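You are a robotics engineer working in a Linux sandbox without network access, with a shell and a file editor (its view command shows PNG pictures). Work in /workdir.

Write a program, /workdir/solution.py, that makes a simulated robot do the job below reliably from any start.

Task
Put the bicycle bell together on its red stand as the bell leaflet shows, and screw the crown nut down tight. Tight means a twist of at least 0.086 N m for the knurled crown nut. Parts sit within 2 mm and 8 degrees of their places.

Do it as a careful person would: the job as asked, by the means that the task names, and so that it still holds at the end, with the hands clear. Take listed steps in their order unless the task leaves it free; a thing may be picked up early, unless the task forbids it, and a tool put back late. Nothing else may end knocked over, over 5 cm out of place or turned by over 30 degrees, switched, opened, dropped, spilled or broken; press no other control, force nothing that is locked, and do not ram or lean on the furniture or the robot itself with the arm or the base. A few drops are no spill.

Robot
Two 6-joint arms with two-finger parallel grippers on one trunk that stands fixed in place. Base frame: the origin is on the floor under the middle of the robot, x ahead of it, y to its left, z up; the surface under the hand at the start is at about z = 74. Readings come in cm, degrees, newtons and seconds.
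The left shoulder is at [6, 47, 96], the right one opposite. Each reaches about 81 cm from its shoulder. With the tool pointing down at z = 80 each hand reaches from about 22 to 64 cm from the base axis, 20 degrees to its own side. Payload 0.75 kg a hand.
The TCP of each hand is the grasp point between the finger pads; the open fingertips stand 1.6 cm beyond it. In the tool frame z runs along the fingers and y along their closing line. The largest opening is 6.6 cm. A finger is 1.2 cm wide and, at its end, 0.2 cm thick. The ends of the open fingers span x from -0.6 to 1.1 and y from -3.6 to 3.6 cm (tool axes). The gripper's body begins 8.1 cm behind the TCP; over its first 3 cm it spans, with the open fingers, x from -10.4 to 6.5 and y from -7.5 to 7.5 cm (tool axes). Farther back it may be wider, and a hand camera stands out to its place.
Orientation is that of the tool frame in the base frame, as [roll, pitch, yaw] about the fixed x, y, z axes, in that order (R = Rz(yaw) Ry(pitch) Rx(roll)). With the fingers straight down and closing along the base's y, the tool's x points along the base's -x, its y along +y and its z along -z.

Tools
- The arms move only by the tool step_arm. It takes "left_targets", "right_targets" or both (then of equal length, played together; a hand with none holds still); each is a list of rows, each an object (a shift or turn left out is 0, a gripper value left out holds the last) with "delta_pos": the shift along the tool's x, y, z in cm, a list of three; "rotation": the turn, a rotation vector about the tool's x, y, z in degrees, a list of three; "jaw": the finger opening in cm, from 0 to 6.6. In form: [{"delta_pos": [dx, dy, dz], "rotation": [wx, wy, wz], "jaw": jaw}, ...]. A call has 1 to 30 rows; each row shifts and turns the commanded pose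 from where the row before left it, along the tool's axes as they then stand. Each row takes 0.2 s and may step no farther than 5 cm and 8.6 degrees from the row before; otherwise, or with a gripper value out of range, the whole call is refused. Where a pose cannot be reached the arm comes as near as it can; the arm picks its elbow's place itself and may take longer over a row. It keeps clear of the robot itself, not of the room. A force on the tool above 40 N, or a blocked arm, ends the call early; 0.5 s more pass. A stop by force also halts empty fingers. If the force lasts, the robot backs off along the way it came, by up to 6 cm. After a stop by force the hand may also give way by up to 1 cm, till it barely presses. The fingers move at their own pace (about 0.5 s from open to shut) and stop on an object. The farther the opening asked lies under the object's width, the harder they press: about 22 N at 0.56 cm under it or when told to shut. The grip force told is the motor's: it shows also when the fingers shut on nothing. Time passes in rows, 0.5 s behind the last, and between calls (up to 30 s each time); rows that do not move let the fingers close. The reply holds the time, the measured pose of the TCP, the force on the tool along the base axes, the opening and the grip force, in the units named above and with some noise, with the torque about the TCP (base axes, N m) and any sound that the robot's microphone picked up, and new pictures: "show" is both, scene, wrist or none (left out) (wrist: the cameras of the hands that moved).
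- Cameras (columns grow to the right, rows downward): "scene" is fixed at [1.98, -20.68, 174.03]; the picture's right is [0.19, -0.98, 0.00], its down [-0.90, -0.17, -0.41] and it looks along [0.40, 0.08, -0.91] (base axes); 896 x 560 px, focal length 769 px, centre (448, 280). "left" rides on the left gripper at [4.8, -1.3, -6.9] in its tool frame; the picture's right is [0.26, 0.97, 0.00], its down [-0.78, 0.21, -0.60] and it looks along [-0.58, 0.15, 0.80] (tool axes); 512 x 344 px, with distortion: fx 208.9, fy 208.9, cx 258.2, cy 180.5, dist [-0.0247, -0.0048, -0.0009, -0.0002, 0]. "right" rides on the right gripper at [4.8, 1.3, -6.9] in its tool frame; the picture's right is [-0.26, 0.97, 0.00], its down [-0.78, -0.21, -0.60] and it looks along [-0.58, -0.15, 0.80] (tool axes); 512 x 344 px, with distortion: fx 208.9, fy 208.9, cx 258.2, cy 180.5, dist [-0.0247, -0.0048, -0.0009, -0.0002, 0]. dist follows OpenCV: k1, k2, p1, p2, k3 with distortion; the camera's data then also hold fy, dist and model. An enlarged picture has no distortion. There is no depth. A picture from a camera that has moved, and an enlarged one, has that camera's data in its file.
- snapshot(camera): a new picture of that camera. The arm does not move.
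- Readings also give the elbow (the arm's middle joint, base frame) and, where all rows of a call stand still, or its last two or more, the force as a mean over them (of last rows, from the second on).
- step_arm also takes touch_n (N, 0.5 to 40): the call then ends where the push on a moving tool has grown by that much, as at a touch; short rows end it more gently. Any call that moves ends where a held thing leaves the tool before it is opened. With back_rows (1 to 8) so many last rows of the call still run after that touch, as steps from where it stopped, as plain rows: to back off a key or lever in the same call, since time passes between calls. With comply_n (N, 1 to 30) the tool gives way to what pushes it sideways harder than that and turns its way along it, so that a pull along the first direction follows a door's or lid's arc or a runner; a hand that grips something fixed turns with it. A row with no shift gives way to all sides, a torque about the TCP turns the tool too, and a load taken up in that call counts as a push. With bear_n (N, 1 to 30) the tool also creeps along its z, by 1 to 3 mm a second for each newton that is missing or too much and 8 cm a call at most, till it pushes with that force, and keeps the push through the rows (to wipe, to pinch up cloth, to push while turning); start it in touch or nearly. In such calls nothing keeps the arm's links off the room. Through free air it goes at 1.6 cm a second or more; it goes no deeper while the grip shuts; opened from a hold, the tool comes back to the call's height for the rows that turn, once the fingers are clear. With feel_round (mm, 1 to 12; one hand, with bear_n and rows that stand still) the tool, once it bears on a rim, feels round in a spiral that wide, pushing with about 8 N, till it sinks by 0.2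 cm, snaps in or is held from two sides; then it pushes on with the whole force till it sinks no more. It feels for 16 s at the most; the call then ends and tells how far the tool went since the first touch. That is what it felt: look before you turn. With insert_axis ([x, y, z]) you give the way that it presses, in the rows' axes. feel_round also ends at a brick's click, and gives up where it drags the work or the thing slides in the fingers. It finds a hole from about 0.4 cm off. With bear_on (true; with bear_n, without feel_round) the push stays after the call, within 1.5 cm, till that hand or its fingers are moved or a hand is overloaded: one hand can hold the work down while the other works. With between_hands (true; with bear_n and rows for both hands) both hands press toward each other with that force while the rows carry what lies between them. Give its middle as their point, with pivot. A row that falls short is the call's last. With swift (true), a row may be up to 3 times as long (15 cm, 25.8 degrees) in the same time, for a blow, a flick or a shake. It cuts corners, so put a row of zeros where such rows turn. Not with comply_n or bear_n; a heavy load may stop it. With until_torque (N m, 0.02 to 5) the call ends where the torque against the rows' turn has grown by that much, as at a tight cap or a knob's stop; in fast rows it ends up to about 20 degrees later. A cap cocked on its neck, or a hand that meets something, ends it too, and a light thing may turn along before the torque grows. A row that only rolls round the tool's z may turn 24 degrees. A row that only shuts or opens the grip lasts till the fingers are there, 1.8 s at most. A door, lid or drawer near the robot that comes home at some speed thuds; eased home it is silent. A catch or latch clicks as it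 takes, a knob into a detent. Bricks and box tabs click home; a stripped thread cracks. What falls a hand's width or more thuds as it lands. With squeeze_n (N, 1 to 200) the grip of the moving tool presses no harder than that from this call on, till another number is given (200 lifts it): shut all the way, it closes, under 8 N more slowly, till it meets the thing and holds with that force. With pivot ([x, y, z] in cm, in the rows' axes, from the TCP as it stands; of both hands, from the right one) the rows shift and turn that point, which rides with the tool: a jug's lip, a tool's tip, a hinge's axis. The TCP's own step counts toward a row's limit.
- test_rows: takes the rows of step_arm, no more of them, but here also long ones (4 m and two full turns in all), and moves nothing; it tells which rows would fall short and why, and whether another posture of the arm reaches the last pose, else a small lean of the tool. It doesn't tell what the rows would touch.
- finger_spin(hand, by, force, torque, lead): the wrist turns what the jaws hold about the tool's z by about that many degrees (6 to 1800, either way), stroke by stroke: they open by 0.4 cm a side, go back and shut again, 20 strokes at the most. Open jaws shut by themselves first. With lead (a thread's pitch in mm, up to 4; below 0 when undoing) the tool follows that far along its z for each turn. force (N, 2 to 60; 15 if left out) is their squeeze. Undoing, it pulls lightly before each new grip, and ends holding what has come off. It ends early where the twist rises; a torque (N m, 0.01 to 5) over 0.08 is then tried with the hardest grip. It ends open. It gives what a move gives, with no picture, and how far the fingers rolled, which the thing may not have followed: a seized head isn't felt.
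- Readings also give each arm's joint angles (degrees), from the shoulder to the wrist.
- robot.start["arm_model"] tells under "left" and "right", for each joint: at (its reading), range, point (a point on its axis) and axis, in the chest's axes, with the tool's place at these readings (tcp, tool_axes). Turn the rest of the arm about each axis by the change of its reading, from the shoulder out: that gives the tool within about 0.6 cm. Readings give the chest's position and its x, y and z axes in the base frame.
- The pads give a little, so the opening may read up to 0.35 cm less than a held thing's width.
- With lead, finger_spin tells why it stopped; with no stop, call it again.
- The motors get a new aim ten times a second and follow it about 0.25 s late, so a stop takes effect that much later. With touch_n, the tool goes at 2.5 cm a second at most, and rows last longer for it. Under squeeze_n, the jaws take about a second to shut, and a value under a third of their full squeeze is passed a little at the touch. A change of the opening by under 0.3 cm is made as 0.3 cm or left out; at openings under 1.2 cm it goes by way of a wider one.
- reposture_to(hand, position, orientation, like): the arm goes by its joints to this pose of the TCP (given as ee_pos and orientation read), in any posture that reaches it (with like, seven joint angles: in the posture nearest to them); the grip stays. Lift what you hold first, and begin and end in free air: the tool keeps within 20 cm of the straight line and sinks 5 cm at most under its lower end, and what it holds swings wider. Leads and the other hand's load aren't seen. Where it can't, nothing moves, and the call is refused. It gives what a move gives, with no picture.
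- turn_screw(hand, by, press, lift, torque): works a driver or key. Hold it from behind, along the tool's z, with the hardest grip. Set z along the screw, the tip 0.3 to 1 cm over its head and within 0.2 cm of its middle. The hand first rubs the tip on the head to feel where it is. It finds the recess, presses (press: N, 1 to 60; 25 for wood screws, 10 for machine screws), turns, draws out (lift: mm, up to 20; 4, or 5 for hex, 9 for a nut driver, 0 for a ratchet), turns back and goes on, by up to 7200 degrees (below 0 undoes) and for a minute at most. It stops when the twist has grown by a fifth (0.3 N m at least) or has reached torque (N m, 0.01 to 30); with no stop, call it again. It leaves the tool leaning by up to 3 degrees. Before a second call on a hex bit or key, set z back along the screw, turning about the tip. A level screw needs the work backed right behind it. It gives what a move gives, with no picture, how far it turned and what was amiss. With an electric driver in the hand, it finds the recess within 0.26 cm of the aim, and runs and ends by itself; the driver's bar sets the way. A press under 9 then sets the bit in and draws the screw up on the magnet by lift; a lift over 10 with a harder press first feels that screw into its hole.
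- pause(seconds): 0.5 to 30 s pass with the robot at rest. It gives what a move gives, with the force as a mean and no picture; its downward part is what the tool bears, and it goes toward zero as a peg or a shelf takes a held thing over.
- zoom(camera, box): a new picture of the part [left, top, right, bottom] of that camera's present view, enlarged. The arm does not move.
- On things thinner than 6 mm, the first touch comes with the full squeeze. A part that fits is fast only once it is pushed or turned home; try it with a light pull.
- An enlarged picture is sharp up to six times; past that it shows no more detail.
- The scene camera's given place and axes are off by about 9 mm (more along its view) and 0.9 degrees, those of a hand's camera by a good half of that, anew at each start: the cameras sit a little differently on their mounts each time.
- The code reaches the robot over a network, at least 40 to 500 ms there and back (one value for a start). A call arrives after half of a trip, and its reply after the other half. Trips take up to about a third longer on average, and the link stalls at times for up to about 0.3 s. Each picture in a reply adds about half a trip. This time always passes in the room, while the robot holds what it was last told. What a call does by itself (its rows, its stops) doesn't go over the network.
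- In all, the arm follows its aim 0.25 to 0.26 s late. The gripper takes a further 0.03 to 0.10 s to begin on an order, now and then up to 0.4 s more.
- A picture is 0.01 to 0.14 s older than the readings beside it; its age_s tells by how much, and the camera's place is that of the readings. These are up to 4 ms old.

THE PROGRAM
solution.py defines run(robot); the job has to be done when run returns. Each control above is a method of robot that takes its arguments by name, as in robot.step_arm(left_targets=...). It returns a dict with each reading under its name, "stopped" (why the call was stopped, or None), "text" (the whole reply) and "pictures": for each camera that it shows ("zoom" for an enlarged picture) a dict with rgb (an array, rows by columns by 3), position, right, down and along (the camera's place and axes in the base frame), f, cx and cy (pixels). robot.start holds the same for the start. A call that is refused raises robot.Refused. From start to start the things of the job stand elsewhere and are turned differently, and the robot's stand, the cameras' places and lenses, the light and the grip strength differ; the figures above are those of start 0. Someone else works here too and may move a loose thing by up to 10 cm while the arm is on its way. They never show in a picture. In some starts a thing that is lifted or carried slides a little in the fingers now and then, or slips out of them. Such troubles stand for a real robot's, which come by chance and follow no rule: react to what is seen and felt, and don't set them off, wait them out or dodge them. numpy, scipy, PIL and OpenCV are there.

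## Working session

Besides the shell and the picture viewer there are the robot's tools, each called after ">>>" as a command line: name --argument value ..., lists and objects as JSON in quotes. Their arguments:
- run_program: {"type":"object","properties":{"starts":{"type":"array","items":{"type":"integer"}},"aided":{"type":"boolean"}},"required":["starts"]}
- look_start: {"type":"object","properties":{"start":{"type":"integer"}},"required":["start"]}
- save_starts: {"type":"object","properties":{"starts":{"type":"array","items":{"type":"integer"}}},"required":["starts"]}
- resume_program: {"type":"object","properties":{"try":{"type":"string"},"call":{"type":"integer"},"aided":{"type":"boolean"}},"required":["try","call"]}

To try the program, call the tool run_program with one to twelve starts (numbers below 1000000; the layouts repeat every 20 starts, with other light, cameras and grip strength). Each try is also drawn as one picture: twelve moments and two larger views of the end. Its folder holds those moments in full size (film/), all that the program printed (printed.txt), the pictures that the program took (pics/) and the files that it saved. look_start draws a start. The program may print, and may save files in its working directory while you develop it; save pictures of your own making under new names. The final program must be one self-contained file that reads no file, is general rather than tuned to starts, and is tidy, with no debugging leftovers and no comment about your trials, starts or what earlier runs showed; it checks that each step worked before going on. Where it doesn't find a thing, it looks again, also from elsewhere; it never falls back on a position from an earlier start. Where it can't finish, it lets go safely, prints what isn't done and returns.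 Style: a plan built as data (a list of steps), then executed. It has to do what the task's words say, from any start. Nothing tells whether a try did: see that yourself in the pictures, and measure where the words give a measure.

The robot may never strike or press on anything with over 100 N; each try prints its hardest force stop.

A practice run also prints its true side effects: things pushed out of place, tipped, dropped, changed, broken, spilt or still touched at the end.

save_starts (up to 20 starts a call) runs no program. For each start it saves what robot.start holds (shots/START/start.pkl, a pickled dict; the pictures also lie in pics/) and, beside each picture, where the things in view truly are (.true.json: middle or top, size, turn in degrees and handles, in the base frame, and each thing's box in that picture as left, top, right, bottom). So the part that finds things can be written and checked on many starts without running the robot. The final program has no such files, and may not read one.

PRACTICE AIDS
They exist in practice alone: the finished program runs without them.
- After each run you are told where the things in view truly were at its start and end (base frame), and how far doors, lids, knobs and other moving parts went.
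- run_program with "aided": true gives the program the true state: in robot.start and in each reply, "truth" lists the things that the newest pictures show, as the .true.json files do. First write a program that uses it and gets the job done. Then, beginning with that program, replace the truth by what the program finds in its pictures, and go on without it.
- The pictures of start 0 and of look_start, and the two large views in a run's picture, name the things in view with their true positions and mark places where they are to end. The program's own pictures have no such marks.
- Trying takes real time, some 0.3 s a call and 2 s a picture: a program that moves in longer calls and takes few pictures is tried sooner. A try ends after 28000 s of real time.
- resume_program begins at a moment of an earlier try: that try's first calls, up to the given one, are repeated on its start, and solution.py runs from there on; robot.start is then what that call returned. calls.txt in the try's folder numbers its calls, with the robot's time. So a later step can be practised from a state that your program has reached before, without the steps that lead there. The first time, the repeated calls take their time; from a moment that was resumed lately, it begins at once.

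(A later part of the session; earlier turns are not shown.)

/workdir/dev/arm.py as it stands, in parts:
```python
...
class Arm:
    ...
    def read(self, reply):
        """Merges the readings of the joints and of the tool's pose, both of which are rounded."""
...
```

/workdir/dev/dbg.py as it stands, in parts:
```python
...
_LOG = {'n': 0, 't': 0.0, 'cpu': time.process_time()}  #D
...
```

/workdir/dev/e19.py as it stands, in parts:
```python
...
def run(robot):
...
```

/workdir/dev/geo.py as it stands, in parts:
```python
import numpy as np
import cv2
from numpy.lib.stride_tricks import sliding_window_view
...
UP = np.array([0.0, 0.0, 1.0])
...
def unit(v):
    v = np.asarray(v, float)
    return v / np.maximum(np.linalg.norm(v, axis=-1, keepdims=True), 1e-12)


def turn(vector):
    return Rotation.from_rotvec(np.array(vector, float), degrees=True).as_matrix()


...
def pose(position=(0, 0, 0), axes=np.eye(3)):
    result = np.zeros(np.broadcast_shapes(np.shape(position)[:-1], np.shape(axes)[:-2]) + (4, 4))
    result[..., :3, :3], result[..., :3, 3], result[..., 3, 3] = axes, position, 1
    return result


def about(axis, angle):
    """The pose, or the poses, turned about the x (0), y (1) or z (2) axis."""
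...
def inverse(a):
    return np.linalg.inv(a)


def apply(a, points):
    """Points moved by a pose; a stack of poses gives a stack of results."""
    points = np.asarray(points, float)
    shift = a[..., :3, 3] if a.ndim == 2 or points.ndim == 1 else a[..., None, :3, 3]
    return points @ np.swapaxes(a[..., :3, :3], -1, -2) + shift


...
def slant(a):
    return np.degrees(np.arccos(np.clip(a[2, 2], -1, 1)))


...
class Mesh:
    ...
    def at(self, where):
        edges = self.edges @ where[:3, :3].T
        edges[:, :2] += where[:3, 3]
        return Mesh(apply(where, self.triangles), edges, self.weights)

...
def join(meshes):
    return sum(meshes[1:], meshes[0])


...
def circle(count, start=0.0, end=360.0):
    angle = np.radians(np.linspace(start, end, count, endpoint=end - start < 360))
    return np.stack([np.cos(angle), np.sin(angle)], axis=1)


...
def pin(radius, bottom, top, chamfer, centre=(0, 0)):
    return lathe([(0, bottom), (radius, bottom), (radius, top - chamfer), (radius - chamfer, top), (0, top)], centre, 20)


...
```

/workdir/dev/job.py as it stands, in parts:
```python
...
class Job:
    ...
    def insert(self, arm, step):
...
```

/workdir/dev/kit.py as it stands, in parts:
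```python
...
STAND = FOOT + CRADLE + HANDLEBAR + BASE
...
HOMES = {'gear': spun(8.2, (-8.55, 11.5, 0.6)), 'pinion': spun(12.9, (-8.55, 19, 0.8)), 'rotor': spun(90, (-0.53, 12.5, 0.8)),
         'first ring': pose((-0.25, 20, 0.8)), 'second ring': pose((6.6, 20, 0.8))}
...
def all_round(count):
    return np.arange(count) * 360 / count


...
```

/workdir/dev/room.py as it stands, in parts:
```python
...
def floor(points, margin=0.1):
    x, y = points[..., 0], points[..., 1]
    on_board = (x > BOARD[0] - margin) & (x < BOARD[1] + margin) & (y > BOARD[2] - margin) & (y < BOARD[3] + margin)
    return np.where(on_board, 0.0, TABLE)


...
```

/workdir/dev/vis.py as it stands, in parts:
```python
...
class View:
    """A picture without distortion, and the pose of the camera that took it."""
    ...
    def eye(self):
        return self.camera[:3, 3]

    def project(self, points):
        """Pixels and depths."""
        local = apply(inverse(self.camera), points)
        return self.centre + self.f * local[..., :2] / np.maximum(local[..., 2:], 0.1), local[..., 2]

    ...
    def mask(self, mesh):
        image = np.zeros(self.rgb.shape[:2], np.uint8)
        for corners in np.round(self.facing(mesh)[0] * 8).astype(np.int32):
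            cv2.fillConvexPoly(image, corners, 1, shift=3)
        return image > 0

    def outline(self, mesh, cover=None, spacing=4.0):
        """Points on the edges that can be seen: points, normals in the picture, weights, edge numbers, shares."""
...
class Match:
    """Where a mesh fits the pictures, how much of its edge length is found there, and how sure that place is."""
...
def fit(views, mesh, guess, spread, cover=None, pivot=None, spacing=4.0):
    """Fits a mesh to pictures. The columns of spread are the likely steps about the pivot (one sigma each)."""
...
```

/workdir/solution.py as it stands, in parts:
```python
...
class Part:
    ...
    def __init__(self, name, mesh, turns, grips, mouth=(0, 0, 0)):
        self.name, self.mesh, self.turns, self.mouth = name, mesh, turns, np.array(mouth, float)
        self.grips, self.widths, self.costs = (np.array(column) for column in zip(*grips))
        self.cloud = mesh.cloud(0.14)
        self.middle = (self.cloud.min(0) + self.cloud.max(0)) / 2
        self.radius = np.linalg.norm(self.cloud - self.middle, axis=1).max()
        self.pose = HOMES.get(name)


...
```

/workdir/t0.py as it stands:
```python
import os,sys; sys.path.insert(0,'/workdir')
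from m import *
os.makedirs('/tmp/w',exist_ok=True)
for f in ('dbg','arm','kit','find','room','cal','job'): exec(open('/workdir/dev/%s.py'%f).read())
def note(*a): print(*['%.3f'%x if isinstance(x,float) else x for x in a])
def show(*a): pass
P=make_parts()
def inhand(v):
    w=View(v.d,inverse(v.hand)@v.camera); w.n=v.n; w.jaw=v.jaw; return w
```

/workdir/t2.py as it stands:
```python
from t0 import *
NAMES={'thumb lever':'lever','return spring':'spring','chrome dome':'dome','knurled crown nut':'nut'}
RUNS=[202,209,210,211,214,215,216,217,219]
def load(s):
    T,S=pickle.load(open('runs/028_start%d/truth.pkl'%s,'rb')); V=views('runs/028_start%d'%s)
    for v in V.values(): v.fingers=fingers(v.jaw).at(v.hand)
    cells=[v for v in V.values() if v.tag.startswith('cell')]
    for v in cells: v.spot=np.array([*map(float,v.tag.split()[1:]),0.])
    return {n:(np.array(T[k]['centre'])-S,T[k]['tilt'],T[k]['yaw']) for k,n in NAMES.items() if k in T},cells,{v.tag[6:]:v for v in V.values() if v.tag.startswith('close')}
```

View /workdir/pics/a.png

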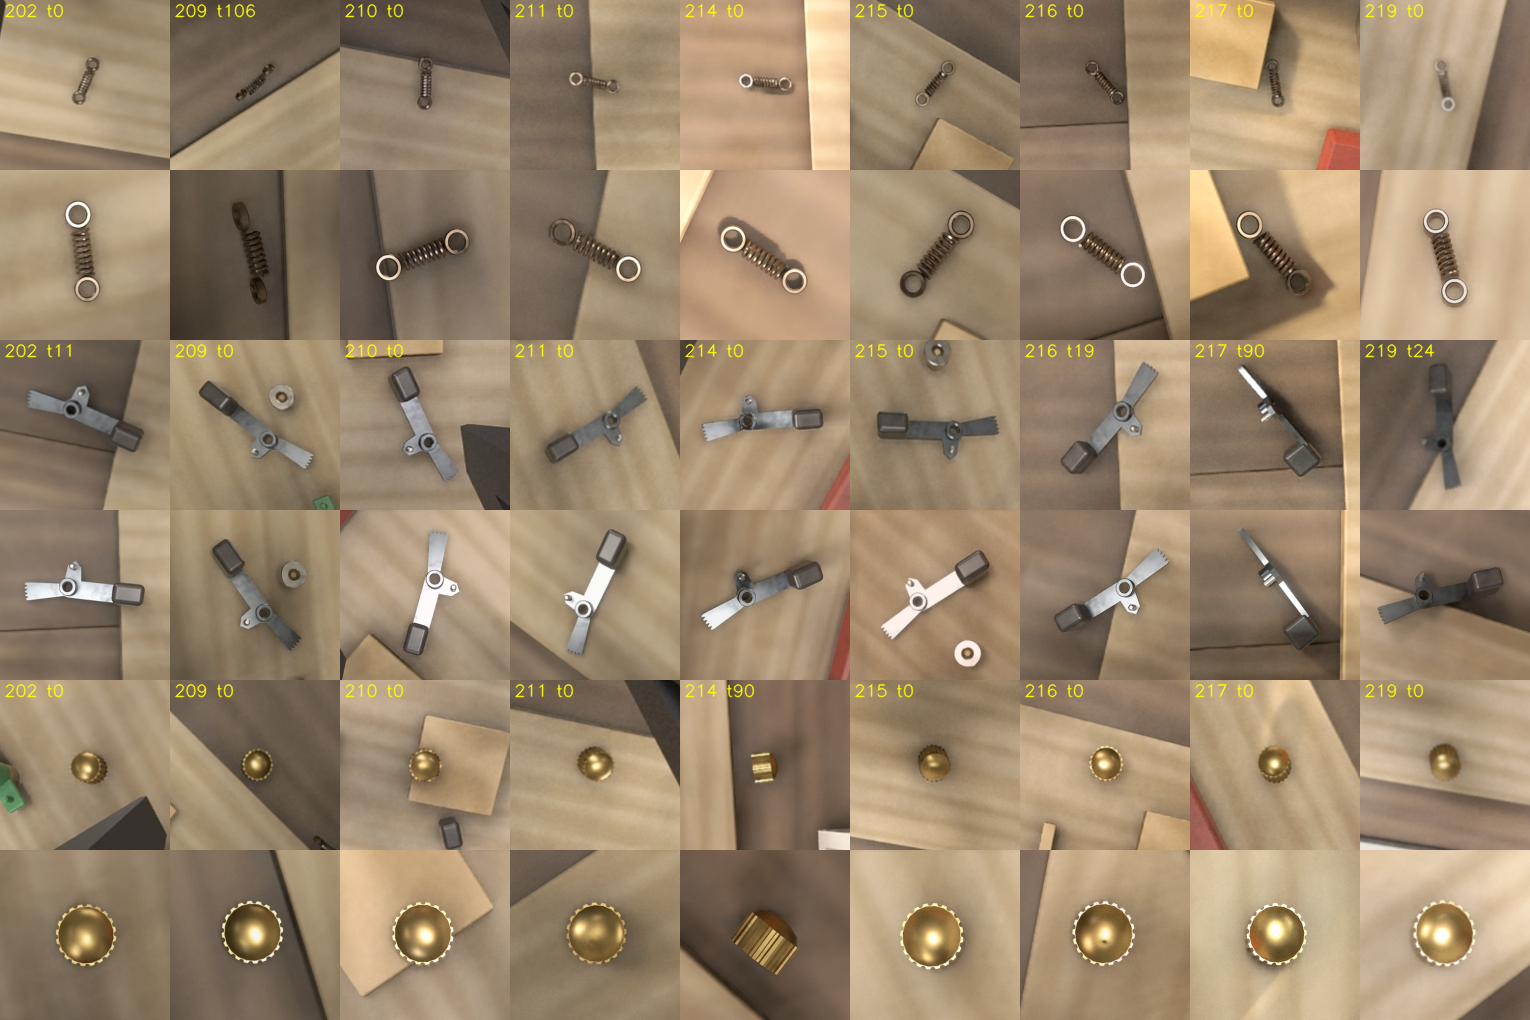

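```bash
cd /workdir && export OMP_NUM_THREADS=1 OPENBLAS_NUM_THREADS=1 && cat > dev/find.py <<'E'


# ---------------------------------------------------------------- finding parts

def sphere(count):
    z, angle = 1 - (2 * np.arange(count) + 1) / count, np.arange(count) * np.pi * (3 - 5 ** 0.5)
    return np.c_[np.sqrt(1 - z * z)[:, None] * np.c_[np.cos(angle), np.sin(angle)], z]


def righting(ups):
    """The turns that bring these directions to the vertical."""
    axes = unit(np.cross(ups, UP) + (1e-9, 0, 0))
    return pose(np.zeros_like(ups), turn(axes * np.degrees(np.arccos(np.clip(ups[..., 2:], -1, 1)))))


class Sketchbook:
    """The ways in which a part may lie, and short strokes along its edges as they show from all sides."""

    SIDES, STROKES = sphere(160), 56

    def __init__(self, part):
        ups = np.r_[[UP], sphere(90)] if part.turns < 3 else np.insert(circle(13, 0, 180)[:, ::-1], 1, 0, axis=1)
        lying = righting(ups) @ pose(-part.middle)
        heights = apply(lying, part.cloud)[..., 2]
        lying = (pose(np.outer(-heights.min(1), UP)) @ lying)[np.ptp(heights, axis=1) < min(3.6, 1.5 * part.radius + 0.8)]
        yaws = all_round(int(np.clip(16 * part.radius, 24, 48)))
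        self.poses = (about(2, yaws[yaws < 360 / (2 if part.turns == 2 else 1)])[:, None] @ lying).reshape(-1, 4, 4)
        self.middle, self.strokes = part.middle, []
        blank = {'rgb': np.zeros((300, 300, 3), np.uint8), 'f': 3000 / part.radius, 'cx': 150, 'cy': 150}
        view = View(blank, pose())
        for turned in inverse(righting(-self.SIDES)):
            view.camera = pose(part.middle) @ turned @ pose(-25 * UP)
            points, _, weight, edge, _ = view.outline(part.mesh, spacing=5)
            chosen = np.searchsorted(np.cumsum(weight), (np.arange(self.STROKES) + 0.5) / self.STROKES * weight.sum())
            along = unit(np.diff(part.mesh.edges[edge[chosen], :2], axis=1)[:, 0])
            self.strokes.append(np.r_[points[chosen], points[chosen] + 0.05 * along])
        self.strokes = np.array(self.strokes)

    def shadows(self, eye):
        """For each pose, where the strokes show on the level it lies on, and in which of eight directions they run."""
        sides = np.argmax((apply(inverse(self.poses), eye) - self.middle) @ self.SIDES.T, axis=1)
        points = apply(self.poses, self.strokes[sides])
        start, end = np.split((eye + (points - eye) * eye[2] / (eye[2] - points[..., 2:]))[..., :2], 2, axis=1)
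        x, y = np.moveaxis(end - start, -1, 0)
        return start, np.round(np.arctan2(y, x) * 8 / np.pi).astype(int) % 8


def edge_maps(view, spot, count, pixel, cover):
    """How clearly edges of eight directions show on the level around a spot, in cells of two pixels."""
    ticks = pixel * np.arange(-2 * count, 2 * count + 1)
    pixels, depth = view.project(spot + np.stack(np.meshgrid(ticks, ticks, 0, indexing='ij'), -1)[:, :, 0])
    pixels, shrink = pixels.astype(np.float32), pixel * view.f / np.median(depth)
    flat = cv2.remap(cv2.GaussianBlur(np.sqrt(view.rgb.astype(np.float32) + 8), (0, 0), 0.7 * max(shrink, 1)), pixels, None,
                     cv2.INTER_LINEAR, borderMode=cv2.BORDER_REPLICATE)
    bare = cv2.erode(cv2.remap(np.uint8(~view.mask(cover)), pixels, None, cv2.INTER_NEAREST), np.ones((7, 7), np.uint8))
    gx, gy = np.gradient(flat, axis=(0, 1))
    maps = []
    for c, s in circle(16)[:8]:
        clear = np.maximum(np.linalg.norm(gy * c - gx * s, axis=2) - 1.5 * np.linalg.norm(gx * c + gy * s, axis=2), 0) ** 2
        clear = cv2.dilate(bare * clear / (clear + 0.04), np.ones((3, 3), np.uint8))
        maps.append((cv2.GaussianBlur(clear, (0, 0), 0.8) - cv2.GaussianBlur(clear, (0, 0), 8))[::2, ::2])
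    return np.array(maps, np.float32)


def scan(view, part, spot, reach, pixel, cover):
    """The poses in which a part may lie on the level around a spot, with their merits, the best first."""
    if part.sketchbook is None:
        part.sketchbook = Sketchbook(part)
    points, directions = part.sketchbook.shadows(view.eye - spot)
    cells, steps = np.round(points / pixel / 2).astype(int), int(reach / pixel / 2)
    margin = np.abs(cells).max()
    windows = sliding_window_view(edge_maps(view, spot, margin + steps, pixel, cover), (2 * steps + 1,) * 2, axis=(1, 2))
    merits, places = [], []
    for direction, cell in zip(directions, cells + margin):
        total = windows[direction, cell[:, 0], cell[:, 1]].sum(0)
        merits.append(total.max() / len(direction))
        places.append((*np.divmod(total.argmax(), len(total)), steps))
    poses = pose(spot + (np.array(places) - steps) * 2 * pixel) @ part.sketchbook.poses
    merits = np.array(merits) + 0.015 * poses[:, 2, 2]
    order = np.argsort(-merits)
    return merits[order], poses[order]
E
sed -i 's/^import cv2$/import cv2\nfrom numpy.lib.stride_tricks import sliding_window_view/' dev/geo.py
sed -i 's/self.pose = HOMES.get(name)/self.pose, self.sketchbook = HOMES.get(name), None/' dev/kit.py
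sed -i "s/('dbg','arm','kit','room','cal','job')/('dbg','arm','kit','find','room','cal','job')/" t0.py
cat > t3.py <<'E'
from t2 import *
for s in map(int,sys.argv[1:]):
    T,cells,close=load(s); out=[]
    for n in T:
        t=time.time(); R=[]
        for v in cells:
            m,p=scan(v,P[n],v.spot,4.2,.06,v.fingers+STAND); R.append((m[0],apply(p[0],P[n].middle),slant(p[0])))
        good=[r for r in R if np.linalg.norm((r[1]-T[n][0])[:2])<1.2]; bad=sorted([r for r in R if np.linalg.norm((r[1]-T[n][0])[:2])>2+P[n].radius],key=lambda r:-r[0])
        g=max(good,key=lambda r:r[0]) if good else (0,0,0)
        print(s,'%-6s %.2f tilt %d/%d |'%(n,g[0],g[2],T[n][1]),*['%.2f (%d %d)'%(r[0],*r[1][:2].round()) for r in bad[:4]],'%.0fs'%(time.time()-t),len(P[n].sketchbook.poses),flush=True)
E
(python3 t3.py 202 209 210 211 214 > /tmp/w/o1 &  python3 t3.py 215 216 217 219 > /tmp/w/o2; wait); sort -k2,2 -k1,1 /tmp/w/o1 /tmp/w/o2
```

```text
202 dome   0.39 tilt 15/15 | 0.35 (8 -20) 0.35 (-22 -19) 0.32 (2 -28) 0.32 (0 19) 3s 192
209 dome   0.47 tilt 0/0 | 0.34 (-22 -30) 0.33 (-22 -13) 0.33 (0 13) 0.33 (-9 11) 3s 192
210 dome   0.37 tilt 15/0 | 0.34 (-22 17) 0.34 (-9 11) 0.34 (0 13) 0.34 (-14 -2) 3s 192
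211 dome   0.52 tilt 0/0 | 0.36 (0 -27) 0.33 (-8 11) 0.32 (0 13) 0.30 (7 19) 3s 192
214 dome   0.49 tilt 0/0 | 0.41 (-4 -29) 0.32 (-8 11) 0.32 (-8 19) 0.31 (-13 2) 3s 192
215 dome   0.41 tilt 0/18 | 0.37 (-22 -19) 0.37 (6 20) 0.35 (-22 -24) 0.35 (-11 -17) 4s 192
216 dome   0.48 tilt 0/0 | 0.35 (-9 11) 0.34 (2 -28) 0.33 (7 20) 0.32 (-21 -1) 3s 192
217 dome   0.45 tilt 0/0 | 0.34 (-9 11) 0.33 (-22 -14) 0.32 (9 0) 0.32 (-6 -10) 3s 192
219 dome   0.41 tilt 0/0 | 0.38 (-22 -6) 0.36 (-8 11) 0.35 (-22 -23) 0.35 (-22 -17) 3s 192
202 lever  0.40 tilt 0/11 | 0.34 (-7 -25) 0.33 (-11 25) 0.33 (18 -25) 0.31 (-13 -18) 10s 1920
209 lever  0.42 tilt 8/0 | 0.37 (-11 -25) 0.35 (-13 5) 0.35 (-21 -10) 0.33 (5 -29) 9s 1920
210 lever  0.46 tilt 0/0 | 0.33 (18 -18) 0.33 (-14 -14) 0.32 (5 -29) 0.32 (-12 25) 9s 1920
211 lever  0.43 tilt 0/0 | 0.34 (8 -27) 0.33 (-10 25) 0.32 (11 22) 0.31 (-3 -27) 9s 1920
214 lever  0.43 tilt 0/0 | 0.38 (-21 18) 0.35 (9 26) 0.33 (-21 -35) 0.31 (-22 -12) 9s 1920
215 lever  0.48 tilt 0/0 | 0.35 (-6 -26) 0.32 (11 22) 0.31 (-12 26) 0.31 (18 -36) 9s 1920
216 lever  0.44 tilt 31/19 | 0.34 (8 -27) 0.32 (18 -36) 0.31 (-15 -22) 0.31 (16 -28) 9s 1920
217 lever  0.00 tilt 0/90 | 0.35 (8 -27) 0.33 (7 25) 0.32 (18 -22) 0.32 (-4 25) 9s 1920
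219 lever  0.40 tilt 8/24 | 0.37 (-20 9) 0.34 (5 -27) 0.32 (18 -22) 0.31 (18 -6) 9s 1920
202 nut    0.36 tilt 59/0 | 0.37 (-8 11) 0.36 (-8 19) 0.32 (4 -26) 0.31 (0 20) 3s 312
209 nut    0.44 tilt 15/0 | 0.38 (-8 11) 0.34 (-3 21) 0.33 (-8 19) 0.32 (7 20) 2s 312
210 nut    0.36 tilt 0/0 | 0.37 (-8 11) 0.36 (-9 19) 0.33 (-1 11) 0.32 (7 20) 2s 312
211 nut    0.34 tilt 0/0 | 0.33 (-8 11) 0.32 (-8 19) 0.30 (6 14) 0.28 (0 20) 2s 312
214 nut    0.46 tilt 89/90 | 0.38 (-21 17) 0.36 (-8 11) 0.32 (17 -9) 0.32 (-21 19) 2s 312
215 nut    0.29 tilt 45/0 | 0.36 (-8 11) 0.35 (3 18) 0.33 (-8 19) 0.29 (-13 -25) 3s 312
216 nut    0.37 tilt 0/0 | 0.33 (-8 11) 0.32 (-8 19) 0.32 (7 20) 0.32 (-1 11) 2s 312
217 nut    0.34 tilt 0/0 | 0.36 (-8 11) 0.33 (4 -28) 0.32 (-1 13) 0.30 (0 20) 2s 312
219 nut    0.36 tilt 0/0 | 0.35 (-3 -17) 0.33 (0 13) 0.30 (-9 11) 0.30 (-16 1) 2s 312
202 spring 0.57 tilt 25/0 | 0.47 (3 -31) 0.45 (17 -17) 0.45 (0 14) 0.45 (17 -32) 5s 1092
209 spring 0.45 tilt 22/106 | 0.49 (11 25) 0.48 (-21 -11) 0.47 (-14 -25) 0.45 (-14 -26) 5s 1092
210 spring 0.44 tilt 28/0 | 0.48 (17 -36) 0.46 (-13 25) 0.46 (17 -14) 0.44 (-13 -30) 5s 1092
211 spring 0.51 tilt 0/0 | 0.50 (6 14) 0.47 (18 -17) 0.42 (18 -10) 0.42 (11 25) 5s 1092
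214 spring 0.53 tilt 22/0 | 0.50 (-21 17) 0.47 (17 -15) 0.47 (17 -36) 0.45 (-14 -25) 5s 1092
215 spring 0.52 tilt 19/0 | 0.51 (17 -15) 0.48 (17 -36) 0.46 (6 16) 0.46 (17 -9) 5s 1092
216 spring 0.46 tilt 45/0 | 0.52 (17 -15) 0.49 (17 -36) 0.43 (-14 -25) 0.43 (-10 11) 5s 1092
217 spring 0.44 tilt 8/0 | 0.50 (17 -15) 0.45 (18 -35) 0.44 (17 -28) 0.44 (0 11) 5s 1092
219 spring 0.55 tilt 165/0 | 0.49 (18 -9) 0.47 (-21 5) 0.47 (17 -15) 0.47 (-22 -13) 5s 1092
```

```bash
cd /workdir && export OMP_NUM_THREADS=1 OPENBLAS_NUM_THREADS=1 && python3 - <<'E'
s=open('dev/find.py').read()
s=s.replace('''            points, _, weight, edge, _ = view.outline(part.mesh, spacing=5)
            chosen = np.searchsorted(np.cumsum(weight), (np.arange(self.STROKES) + 0.5) / self.STROKES * weight.sum())
''','''            points, normals, weight, edge, _ = view.outline(part.mesh, spacing=5)
            outward = (normals * np.sign(np.sum(normals * (view.project(points)[0] - 150), 1))[:, None]) @ (1, 1j)
            weight = weight / np.sqrt(np.exp(-np.abs(outward[:, None] - outward) ** 2 / 0.2) @ weight)
            order = np.argsort(np.round(np.angle(outward / np.sqrt(weight @ outward ** 2 + 1e-9) * (1 - 1j)) * 4), kind='stable')
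            marks = (np.arange(self.STROKES) + 0.5) / self.STROKES * weight.sum()
            chosen = order[np.searchsorted(np.cumsum(weight[order]), marks)]
''')
s=s.replace('''        total = windows[direction, cell[:, 0], cell[:, 1]].sum(0)
        merits.append(total.max() / len(direction))
''','''        quarters = windows[direction.reshape(4, -1), *cell.T.reshape(2, 4, -1)].mean(1)
        total = np.prod(np.maximum(quarters, 0) + 0.02, axis=0)
        merits.append(total.max() ** 0.25)
''')
s=s.replace("- 1.5 * np.linalg.norm","- 1.1 * np.linalg.norm").replace("cv2.GaussianBlur(clear, (0, 0), 0.8) - cv2.GaussianBlur(clear, (0, 0), 8)","cv2.GaussianBlur(clear, (0, 0), 0.6) - 0.8 * cv2.GaussianBlur(clear, (0, 0), 12)")
open('dev/find.py','w').write(s)
s=open('t3.py').read()
s=s.replace("v.fingers+STAND)","join([v.fingers,STAND,SUPPORTS0,*[P[k].mesh.at(h) for k,h in HOMES.items()]]))").replace("for s in map","SUPPORTS0=pin(0.6, 0, 0.8, 0, (3.0, -20.55))\nfor s in map")
open('t3.py','w').write(s)
E
(python3 t3.py 202 209 210 211 214 > /tmp/w/o1 &  python3 t3.py 215 216 217 219 > /tmp/w/o2; wait); sort -k2,2 -k1,1 /tmp/w/o1 /tmp/w/o2
```

```text
202 dome   0.54 tilt 0/15 | 0.44 (-22 -19) 0.43 (8 -20) 0.43 (2 -28) 0.42 (2 -29) 5s 192
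209 dome   0.60 tilt 15/0 | 0.45 (18 -10) 0.43 (-22 -30) 0.39 (-22 -4) 0.38 (-2 18) 4s 192
210 dome   0.47 tilt 15/0 | 0.43 (-14 -2) 0.41 (18 -13) 0.41 (-22 17) 0.40 (-1 -13) 4s 192
211 dome   0.64 tilt 0/0 | 0.44 (0 -27) 0.39 (9 14) 0.35 (-22 -4) 0.33 (-13 1) 4s 192
214 dome   0.61 tilt 0/0 | 0.51 (-4 -29) 0.41 (-11 6) 0.41 (18 -10) 0.37 (18 -36) 4s 192
215 dome   0.56 tilt 0/18 | 0.48 (-22 -19) 0.45 (-22 -24) 0.45 (-11 -17) 0.41 (18 -13) 5s 192
216 dome   0.61 tilt 0/0 | 0.45 (2 -28) 0.41 (-12 -18) 0.40 (-21 -1) 0.39 (18 -10) 4s 192
217 dome   0.58 tilt 0/0 | 0.45 (9 0) 0.43 (2 -30) 0.42 (2 -30) 0.42 (-8 -11) 4s 192
219 dome   0.54 tilt 0/0 | 0.47 (-22 -17) 0.46 (-22 -6) 0.46 (-22 -23) 0.43 (-22 -12) 4s 192
202 lever  0.63 tilt 19/11 | 0.48 (17 -10) 0.40 (16 -28) 0.38 (-14 -24) 0.36 (16 -17) 13s 1920
209 lever  0.59 tilt 0/0 | 0.38 (16 -28) 0.38 (17 -10) 0.37 (-14 -7) 0.37 (16 -14) 13s 1920
210 lever  0.60 tilt 19/0 | 0.39 (-9 -15) 0.38 (16 -28) 0.38 (16 -10) 0.37 (16 -17) 13s 1920
211 lever  0.61 tilt 8/0 | 0.39 (18 -14) 0.37 (18 -10) 0.37 (18 -28) 0.34 (1 -26) 13s 1920
214 lever  0.60 tilt 14/0 | 0.40 (17 -10) 0.38 (16 -28) 0.37 (-22 -31) 0.36 (-21 17) 13s 1920
215 lever  0.63 tilt 8/0 | 0.40 (16 -10) 0.40 (17 -15) 0.37 (-22 -14) 0.36 (12 5) 13s 1920
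216 lever  0.61 tilt 14/19 | 0.45 (17 -10) 0.39 (-15 6) 0.38 (16 -28) 0.37 (17 -15) 13s 1920
217 lever  0.44 tilt 84/90 | 0.39 (17 -9) 0.39 (16 -32) 0.38 (16 -28) 0.35 (-7 -11) 13s 1920
219 lever  0.52 tilt 19/24 | 0.40 (16 -11) 0.36 (-5 -19) 0.36 (-22 -14) 0.36 (-22 12) 13s 1920
202 nut    0.57 tilt 75/0 | 0.50 (4 -26) 0.46 (-14 -25) 0.45 (17 -8) 0.41 (-14 -25) 5s 312
209 nut    0.60 tilt 0/0 | 0.48 (-3 21) 0.43 (17 -8) 0.39 (0 -14) 0.38 (-15 -3) 3s 312
210 nut    0.54 tilt 15/0 | 0.48 (-5 -13) 0.41 (-14 -30) 0.40 (-14 -29) 0.39 (18 -8) 3s 312
211 nut    0.56 tilt 105/0 | 0.46 (6 14) 0.41 (1 -25) 0.36 (6 -13) 0.35 (18 -9) 3s 312
214 nut    0.62 tilt 89/90 | 0.51 (-21 17) 0.50 (-7 7) 0.47 (17 -9) 0.40 (-22 -13) 3s 312
215 nut    0.52 tilt 0/0 | 0.52 (3 18) 0.48 (3 18) 0.39 (11 6) 0.39 (-22 -14) 5s 312
216 nut    0.59 tilt 0/0 | 0.49 (-4 -28) 0.45 (-14 4) 0.44 (17 -9) 0.43 (-6 -25) 3s 312
217 nut    0.57 tilt 0/0 | 0.50 (5 -28) 0.44 (18 -8) 0.43 (-7 -10) 0.41 (2 -29) 3s 312
219 nut    0.52 tilt 0/0 | 0.48 (-3 -17) 0.44 (-16 1) 0.37 (-22 16) 0.35 (-13 -3) 3s 312
202 spring 0.74 tilt 19/0 | 0.61 (3 -30) 0.60 (3 -30) 0.55 (4 10) 0.55 (4 10) 7s 1092
209 spring 0.63 tilt 22/106 | 0.59 (-2 18) 0.57 (-15 -10) 0.56 (-2 18) 0.54 (18 -32) 7s 1092
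210 spring 0.64 tilt 0/0 | 0.61 (-2 -12) 0.56 (-8 -15) 0.54 (17 -8) 0.53 (17 -14) 7s 1092
211 spring 0.68 tilt 8/0 | 0.58 (5 14) 0.57 (-13 2) 0.55 (-13 1) 0.53 (-22 -18) 7s 1092
214 spring 0.69 tilt 165/0 | 0.62 (-21 18) 0.59 (14 -3) 0.56 (-8 6) 0.55 (17 -14) 7s 1092
215 spring 0.69 tilt 8/0 | 0.62 (-22 -19) 0.60 (-22 -25) 0.58 (14 5) 0.57 (18 -10) 8s 1092
216 spring 0.64 tilt 45/0 | 0.59 (-6 -25) 0.56 (17 -14) 0.55 (-12 -18) 0.54 (-6 -25) 7s 1092
217 spring 0.61 tilt 151/0 | 0.65 (2 -30) 0.60 (2 -30) 0.59 (9 0) 0.57 (-22 -14) 7s 1092
219 spring 0.70 tilt 0/0 | 0.59 (-22 -12) 0.59 (-22 -23) 0.59 (-22 -17) 0.57 (-22 -6) 7s 1092
```

```bash
cd /workdir && export OMP_NUM_THREADS=1 OPENBLAS_NUM_THREADS=1 && cat >> dev/find.py <<'E'


def recognise(view, part, spot, reach, pixel, cover, count):
    """The best match of a part near a spot, from so many unlike poses that the scan offers."""
    guesses, matches = [], []
    for guess in scan(view, part, spot, reach, pixel, cover)[1][:40 * count]:
        if len(guesses) < count and all(part.apart(guess, other) > 25 for other in guesses):
            guesses.append(guess)
            match = Match(guess)
            for spread in ((0.06, 0.06, 0.3, 7, 7, 5), (0.03, 0.03, 0.3, 4, 4, 3)):
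                match = fit([view], part.mesh, match.pose, np.array(spread), cover, apply(match.pose, part.middle))
            matches.append(match)
    _LOG['matches'] = matches  #D
    return max(matches, key=lambda match: (match.score - 0.1) * match.count ** 0.5 * (1 + 0.1 * match.pose[2, 2]))
E
python3 - <<'E'
s=open('dev/kit.py').read()
s=s.replace('''HOMES.get(name), None
''','''HOMES.get(name), None
        self.twins = about(2, all_round(turns))

    def apart(self, a, b):
        """How unlike two poses of the part look, in degrees, with a millimetre counting as two."""
        trace = np.trace((inverse(a) @ b @ self.twins)[:, :3, :3], axis1=1, axis2=2).max()
        return (np.degrees(np.arccos(np.clip(trace / 2 - 0.5, -1, 1)))
                + 20 * np.linalg.norm(apply(a, self.middle) - apply(b, self.middle)))
''')
open('dev/kit.py','w').write(s)
E
cat > t4.py <<'E'
from t2 import *
ims=[]
for s in map(int,sys.argv[2:]):
    T,cells,close=load(s)
    for n,v in close.items():
        t=time.time(); p=T[n][0]; spot=np.array([p[0]+.2,p[1]-.1,floor(p)])
        m=recognise(v,P[n],spot,.8,.025,v.fingers,8); M=sorted(_LOG['matches'],key=lambda m:-(m.score-.1)*m.count**.5)
        print(s,'%-6s %.2f n%d tilt %d/%d'%(n,m.score,m.count,slant(m.pose),T[n][1]),(apply(m.pose,P[n].middle)-p).round(2),'|',*['%.2f n%d t%d,'%(k.score,k.count,slant(k.pose)) for k in M if P[n].apart(k.pose,m.pose)>20][:3],'%.1fs'%(time.time()-t),flush=True)
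E
(python3 t4.py a 202 209 210 211 214 > /tmp/w/o1 &  python3 t4.py b 215 216 217 219 > /tmp/w/o2; wait); sort -k2,2 -k1,1 /tmp/w/o1 /tmp/w/o2
```

```text
Traceback (most recent call last):
  File "/workdir/t4.py", line 7, in <module>
    m=recognise(v,P[n],spot,.8,.025,v.fingers,8); M=sorted(_LOG['matches'],key=lambda m:-(m.score-.1)*m.count**.5)
                                                           ^^^^
NameError: name '_LOG' is not defined
Traceback (most recent call last):
  File "/workdir/t4.py", line 7, in <module>
    m=recognise(v,P[n],spot,.8,.025,v.fingers,8); M=sorted(_LOG['matches'],key=lambda m:-(m.score-.1)*m.count**.5)
                                                           ^^^^
NameError: name '_LOG' is not defined
```

```bash
cd /workdir && export OMP_NUM_THREADS=1 OPENBLAS_NUM_THREADS=1 && echo 'LOG=_LOG' >> t0.py && sed -i 's/_LOG/LOG/' t4.py && (python3 t4.py a 202 209 210 211 214 > /tmp/w/o1 &  python3 t4.py b 215 216 217 219 > /tmp/w/o2; wait); sort -k2,2 -k1,1 /tmp/w/o1 /tmp/w/o2
```

```text
202 dome   0.63 n221 tilt 6/15 [-0.35 -0.01  0.08] | 0.46 n240 t10, 0.41 n243 t20, 0.25 n593 t168, 1.2s
209 dome   0.69 n170 tilt 0/0 [-0.03  0.01 -0.15] | 0.45 n218 t12, 0.43 n241 t14, 0.42 n236 t17, 0.6s
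210 dome   0.75 n178 tilt 0/0 [ 0.03 -0.07  0.09] | 0.48 n240 t15, 0.45 n237 t10, 0.44 n238 t18, 0.6s
211 dome   0.66 n194 tilt 0/0 [-0.02 -0.01 -0.16] | 0.49 n233 t9, 0.46 n235 t12, 0.40 n247 t22, 0.7s
214 dome   0.80 n175 tilt 0/0 [-0.12 -0.08 -0.15] | 0.51 n232 t11, 0.52 n220 t13, 0.47 n233 t21, 0.6s
215 dome   0.60 n232 tilt 13/18 [ 0.29  0.21 -0.29] | 0.57 n240 t17, 0.45 n221 t16, 0.35 n229 t12, 1.3s
216 dome   0.72 n176 tilt 2/0 [-0.03 -0.   -0.32] | 0.58 n211 t9, 0.55 n233 t12, 0.54 n234 t10, 0.6s
217 dome   0.56 n231 tilt 0/0 [-0.02  0.01  0.02] | 0.54 n209 t15, 0.51 n237 t11, 0.42 n250 t9, 0.6s
219 dome   0.63 n172 tilt 2/0 [-0.11 -0.07 -0.59] | 0.50 n246 t12, 0.43 n236 t12, 0.42 n247 t19, 0.6s
202 lever  0.71 n278 tilt 10/11 [-0.55 -0.13 -0.07] | 0.53 n298 t11, 0.38 n292 t21, 0.34 n293 t33, 0.7s
209 lever  0.58 n284 tilt 4/0 [-0.2  -0.37  0.04] | 0.40 n295 t15, 0.38 n291 t20, 0.34 n294 t12, 0.5s
210 lever  0.74 n281 tilt 1/0 [ 0.34 -0.3   0.07] | 0.44 n307 t19, 0.40 n297 t39, 0.39 n299 t27, 0.5s
211 lever  0.62 n288 tilt 0/0 [ 0.18 -0.42 -0.02] | 0.43 n284 t17, 0.38 n293 t31, 0.29 n310 t36, 0.5s
214 lever  0.60 n296 tilt 1/0 [-0.36  0.3   0.03] | 0.46 n297 t21, 0.34 n306 t23, 0.25 n264 t74, 0.5s
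215 lever  0.71 n287 tilt 0/0 [-0.   -0.42  0.04] | 0.51 n283 t15, 0.43 n290 t28, 0.31 n305 t33, 0.7s
216 lever  0.59 n291 tilt 16/19 [0.06 0.44 0.13] | 0.49 n286 t9, 0.49 n271 t14, 0.34 n285 t21, 0.4s
217 lever  0.58 n252 tilt 90/90 [-0.13 -0.15  0.48] | 0.54 n266 t91, 0.54 n258 t91, 0.48 n216 t92, 0.5s
219 lever  0.49 n298 tilt 24/24 [-0.26 -0.44 -0.03] | 0.31 n283 t7, 0.30 n278 t24, 0.29 n283 t7, 0.4s
202 nut    0.75 n129 tilt 2/0 [ 0.02 -0.03  0.07] | 0.60 n169 t176, 0.19 n189 t70, 0.19 n193 t75, 2.0s
209 nut    0.78 n130 tilt 3/0 [-0.05  0.07  0.1 ] | 0.62 n173 t176, 0.22 n195 t74, 0.19 n200 t81, 0.5s
210 nut    0.74 n132 tilt 4/0 [-0.03  0.06  0.05] | 0.61 n173 t175, 0.35 n147 t13, 0.29 n177 t18, 0.4s
211 nut    0.71 n127 tilt 2/0 [-0.02  0.05  0.03] | 0.58 n169 t174, 0.22 n198 t155, 0.19 n239 t109, 0.5s
214 nut    0.54 n190 tilt 90/90 [ 0.   -0.12 -0.01] | 0.49 n235 t88, 0.22 n188 t81, 0.19 n190 t73, 0.6s
215 nut    0.73 n133 tilt 7/0 [-0.09  0.01 -0.03] | 0.52 n193 t179, 0.49 n180 t161, 0.23 n214 t27, 2.0s
216 nut    0.77 n133 tilt 2/0 [-0.05  0.04  0.16] | 0.63 n173 t176, 0.21 n201 t72, 0.18 n205 t57, 0.6s
217 nut    0.73 n128 tilt 6/0 [-0.04 -0.01  0.04] | 0.61 n167 t172, 0.21 n197 t85, 0.19 n201 t70, 0.5s
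219 nut    0.56 n158 tilt 0/0 [-0.05 -0.03  0.02] | 0.47 n196 t179, 0.36 n197 t158, 0.18 n203 t85, 0.5s
202 spring 0.60 n201 tilt 9/0 [-0.14 -0.05  0.31] | 0.60 n203 t175, 0.58 n203 t172, 0.57 n199 t175, 0.5s
209 spring 0.33 n153 tilt 100/106 [-0.02  0.07  0.24] | 0.30 n155 t79, 0.29 n142 t100, 0.28 n126 t91, 0.3s
210 spring 0.52 n201 tilt 10/0 [-0.09  0.01  0.06] | 0.42 n209 t178, 0.41 n189 t16, 0.37 n199 t31, 0.3s
211 spring 0.53 n205 tilt 6/0 [-0.13 -0.01  0.07] | 0.59 n208 t174, 0.45 n207 t174, 0.41 n204 t25, 0.3s
214 spring 0.60 n200 tilt 4/0 [-0.15 -0.05 -0.02] | 0.57 n201 t175, 0.55 n199 t174, 0.44 n189 t21, 0.3s
215 spring 0.59 n207 tilt 3/0 [-0.06  0.03  0.14] | 0.56 n211 t175, 0.56 n212 t12, 0.56 n207 t165, 0.5s
216 spring 0.50 n207 tilt 5/0 [-0.08 -0.02 -0.24] | 0.47 n200 t178, 0.43 n206 t174, 0.43 n194 t15, 0.3s
217 spring 0.51 n205 tilt 7/0 [-0.06 -0.02  0.15] | 0.51 n204 t164, 0.50 n203 t163, 0.50 n202 t170, 0.3s
219 spring 0.59 n200 tilt 17/0 [-0.05  0.15  0.22] | 0.60 n201 t173, 0.56 n212 t152, 0.53 n207 t142, 0.3s
```

```bash
cd /workdir && export OMP_NUM_THREADS=1 OPENBLAS_NUM_THREADS=1 && cat > t5.py <<'E'
from t2 import *
for s in map(int,sys.argv[1:]):
    T,cells,close=load(s); out=[]
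    for n in T:
        t=time.time(); R=[]
        for v in cells:
            m=recognise(v,P[n],v.spot,4.2,.06,join([v.fingers,STAND,pin(0.6, 0, 0.8, 0, (3.0, -20.55)),*[P[k].mesh.at(h) for k,h in HOMES.items()]]),2)
            R.append((m.score,apply(m.pose,P[n].middle),m.count))
        good=[r for r in R if np.linalg.norm((r[1]-T[n][0])[:2])<1.2]; bad=sorted([r for r in R if np.linalg.norm((r[1]-T[n][0])[:2])>2+P[n].radius],key=lambda r:-r[0])
        g=max(good,key=lambda r:r[0]) if good else (0,0,0)
        near=lambda p:[k[0] for k in T if np.linalg.norm((p-T[k][0])[:2])<3.3]
        print(s,'%-6s %.2f n%d|'%(n,g[0],g[2]),*['%.2f n%d (%d %d)%s'%(r[0],r[2],*r[1][:2].round(),''.join(near(r[1]))) for r in bad[:5]],'%.0fs'%(time.time()-t),flush=True)
E
(python3 t5.py 202 209 210 211 214 > /tmp/w/o1 &  python3 t5.py 215 216 217 219 > /tmp/w/o2; wait); sort -k2,2 -k1,1 /tmp/w/o1 /tmp/w/o2
```

```text
202 dome   0.28 n114| 0.37 n107 (18 -35) 0.31 n111 (8 -20)s 0.29 n99 (18 -10) 0.28 n109 (2 -28)l 0.25 n121 (-6 -20) 9s
209 dome   0.29 n113| 0.44 n120 (-2 18)l 0.41 n110 (-1 18)l 0.39 n118 (-22 -30) 0.35 n112 (18 -35) 0.33 n108 (-7 -20) 9s
210 dome   0.74 n114| 0.42 n113 (-14 -2)s 0.38 n111 (-2 -12)l 0.31 n99 (18 -13) 0.29 n103 (-6 -13)n 0.29 n101 (18 -35) 9s
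211 dome   0.74 n107| 0.44 n117 (0 -27)s 0.30 n114 (9 14)l 0.27 n117 (-6 -20) 0.26 n124 (-6 -20) 0.25 n96 (16 -9) 9s
214 dome   0.74 n112| 0.50 n118 (-4 -29)s 0.34 n110 (18 -10) 0.34 n118 (-8 -20) 0.32 n101 (18 -36) 0.28 n104 (-10 5)l 7s
215 dome   0.54 n114| 0.43 n125 (-21 -18) 0.35 n112 (-22 -24) 0.33 n108 (18 -36) 0.32 n114 (-11 -17)s 0.24 n123 (-6 -20) 10s
216 dome   0.61 n110| 0.38 n105 (-6 -26)l 0.32 n103 (18 -36) 0.29 n78 (-5 -25)l 0.26 n118 (-12 -18)n 0.25 n110 (-21 -1) 9s
217 dome   0.69 n111| 0.38 n102 (2 -30)l 0.33 n112 (-8 -20) 0.26 n120 (-6 -10)s 0.26 n118 (17 -9) 0.25 n108 (18 -35) 9s
219 dome   0.63 n98| 0.41 n89 (-22 3) 0.36 n78 (-22 -23) 0.34 n107 (18 -10) 0.34 n106 (-22 -6) 0.31 n106 (10 -4)s 9s
202 lever  0.60 n144| 0.54 n112 (16 -35) 0.48 n122 (13 -1) 0.47 n139 (-14 7) 0.47 n109 (10 -9) 0.43 n125 (-21 26) 16s
209 lever  0.54 n151| 0.54 n91 (-15 -6)n 0.52 n97 (-15 -22) 0.47 n119 (18 23) 0.44 n124 (6 2) 0.44 n118 (6 -30) 16s
210 lever  0.63 n138| 0.49 n111 (10 -9) 0.48 n120 (13 -1) 0.46 n128 (11 22) 0.44 n123 (6 -30) 0.43 n123 (6 2) 16s
211 lever  0.54 n123| 0.48 n123 (13 -1) 0.47 n126 (11 22) 0.43 n125 (6 -30) 0.42 n106 (17 -30) 0.41 n125 (-21 6) 15s
214 lever  0.58 n130| 0.61 n124 (-22 -31) 0.47 n108 (18 25) 0.46 n114 (-11 25) 0.46 n117 (-22 22) 0.41 n94 (16 -28) 15s
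215 lever  0.59 n144| 0.55 n100 (18 -32) 0.53 n115 (17 -11) 0.51 n108 (17 -15) 0.46 n126 (11 22) 0.45 n97 (-21 9) 16s
216 lever  0.62 n152| 0.54 n113 (-15 -22) 0.54 n109 (17 -15) 0.44 n128 (6 -30) 0.44 n105 (16 -32) 0.42 n122 (-22 13) 15s
217 lever  0.49 n118| 0.55 n118 (13 -4) 0.48 n112 (-15 16) 0.48 n124 (-10 25) 0.44 n106 (-15 21) 0.43 n128 (-22 -32) 17s
219 lever  0.41 n135| 0.56 n113 (16 -35) 0.55 n107 (16 -11) 0.54 n104 (10 -14)n 0.50 n115 (17 -15) 0.49 n118 (5 -30) 15s
202 nut    0.32 n56| 0.34 n66 (13 15) 0.25 n61 (4 -26)l 0.24 n49 (17 -8) 0.23 n56 (-14 9) 0.21 n51 (16 -15) 8s
209 nut    0.38 n47| 0.39 n62 (-3 21)l 0.38 n61 (-1 -13)d 0.31 n65 (13 15) 0.28 n66 (-14 23) 0.27 n58 (-15 -3)s 7s
210 nut    0.23 n46| 0.39 n62 (17 -25) 0.38 n66 (-5 -13)l 0.32 n64 (11 17) 0.26 n62 (-22 4) 0.26 n59 (16 -38) 7s
211 nut    0.20 n51| 0.34 n58 (1 -25)s 0.25 n54 (6 14)l 0.24 n53 (-13 -25) 0.23 n49 (-7 -20) 0.23 n65 (-22 -6) 6s
214 nut    0.42 n50| 0.44 n68 (-21 -13) 0.42 n60 (-7 7)l 0.39 n60 (17 -24) 0.37 n60 (-21 19) 0.32 n67 (-21 17) 5s
215 nut    0.33 n53| 0.40 n62 (16 -38) 0.29 n65 (-13 -4) 0.29 n53 (17 -9) 0.28 n64 (3 18)l 0.27 n52 (-10 -12) 8s
216 nut    0.35 n39| 0.44 n59 (-6 -26)l 0.42 n65 (16 -30) 0.35 n64 (12 14) 0.29 n63 (-22 -15) 0.29 n60 (16 -37) 7s
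217 nut    0.35 n52| 0.33 n64 (4 -28)l 0.30 n63 (-22 -2) 0.28 n65 (-13 18) 0.27 n54 (18 -8) 0.26 n65 (-22 -18) 7s
219 nut    0.30 n48| 0.35 n72 (-13 10) 0.34 n59 (-13 10) 0.33 n66 (12 17) 0.26 n53 (-14 -2)l 0.25 n51 (-10 -11) 7s
202 spring 0.52 n49| 0.68 n36 (17 -17) 0.68 n35 (18 -33) 0.61 n34 (11 26) 0.57 n34 (-22 3) 0.57 n35 (-6 -12) 9s
209 spring 0.25 n51| 0.72 n33 (18 -32) 0.58 n35 (2 25) 0.57 n38 (12 2) 0.56 n32 (17 -17) 0.55 n24 (-14 -25) 10s
210 spring 0.43 n31| 0.72 n31 (17 -17) 0.68 n34 (18 -32) 0.62 n32 (11 18) 0.60 n34 (18 -6) 0.59 n35 (11 24) 9s
211 spring 0.56 n51| 0.63 n34 (-8 -20) 0.60 n26 (18 -17) 0.57 n31 (-5 2) 0.57 n33 (-9 -11) 0.57 n31 (11 25) 9s
214 spring 0.68 n55| 0.74 n28 (14 -3)n 0.74 n32 (17 -32) 0.59 n38 (5 26) 0.58 n34 (-7 -11) 0.57 n34 (18 6) 10s
215 spring 0.44 n55| 0.73 n34 (18 -33) 0.66 n30 (18 -10) 0.65 n29 (-14 0) 0.59 n34 (-14 4) 0.56 n34 (-14 1) 10s
216 spring 0.32 n52| 0.71 n29 (17 5) 0.68 n33 (6 26) 0.59 n32 (-14 -25) 0.59 n29 (17 -8) 0.57 n22 (18 -17) 10s
217 spring 0.37 n51| 0.64 n22 (17 -32) 0.64 n38 (17 -6) 0.55 n37 (-13 26) 0.51 n46 (-21 -37) 0.49 n33 (10 26) 10s
219 spring 0.53 n52| 0.63 n29 (16 -32) 0.63 n38 (-22 -12) 0.60 n35 (-7 -11) 0.57 n30 (-21 5) 0.56 n41 (-6 -26) 9s
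```

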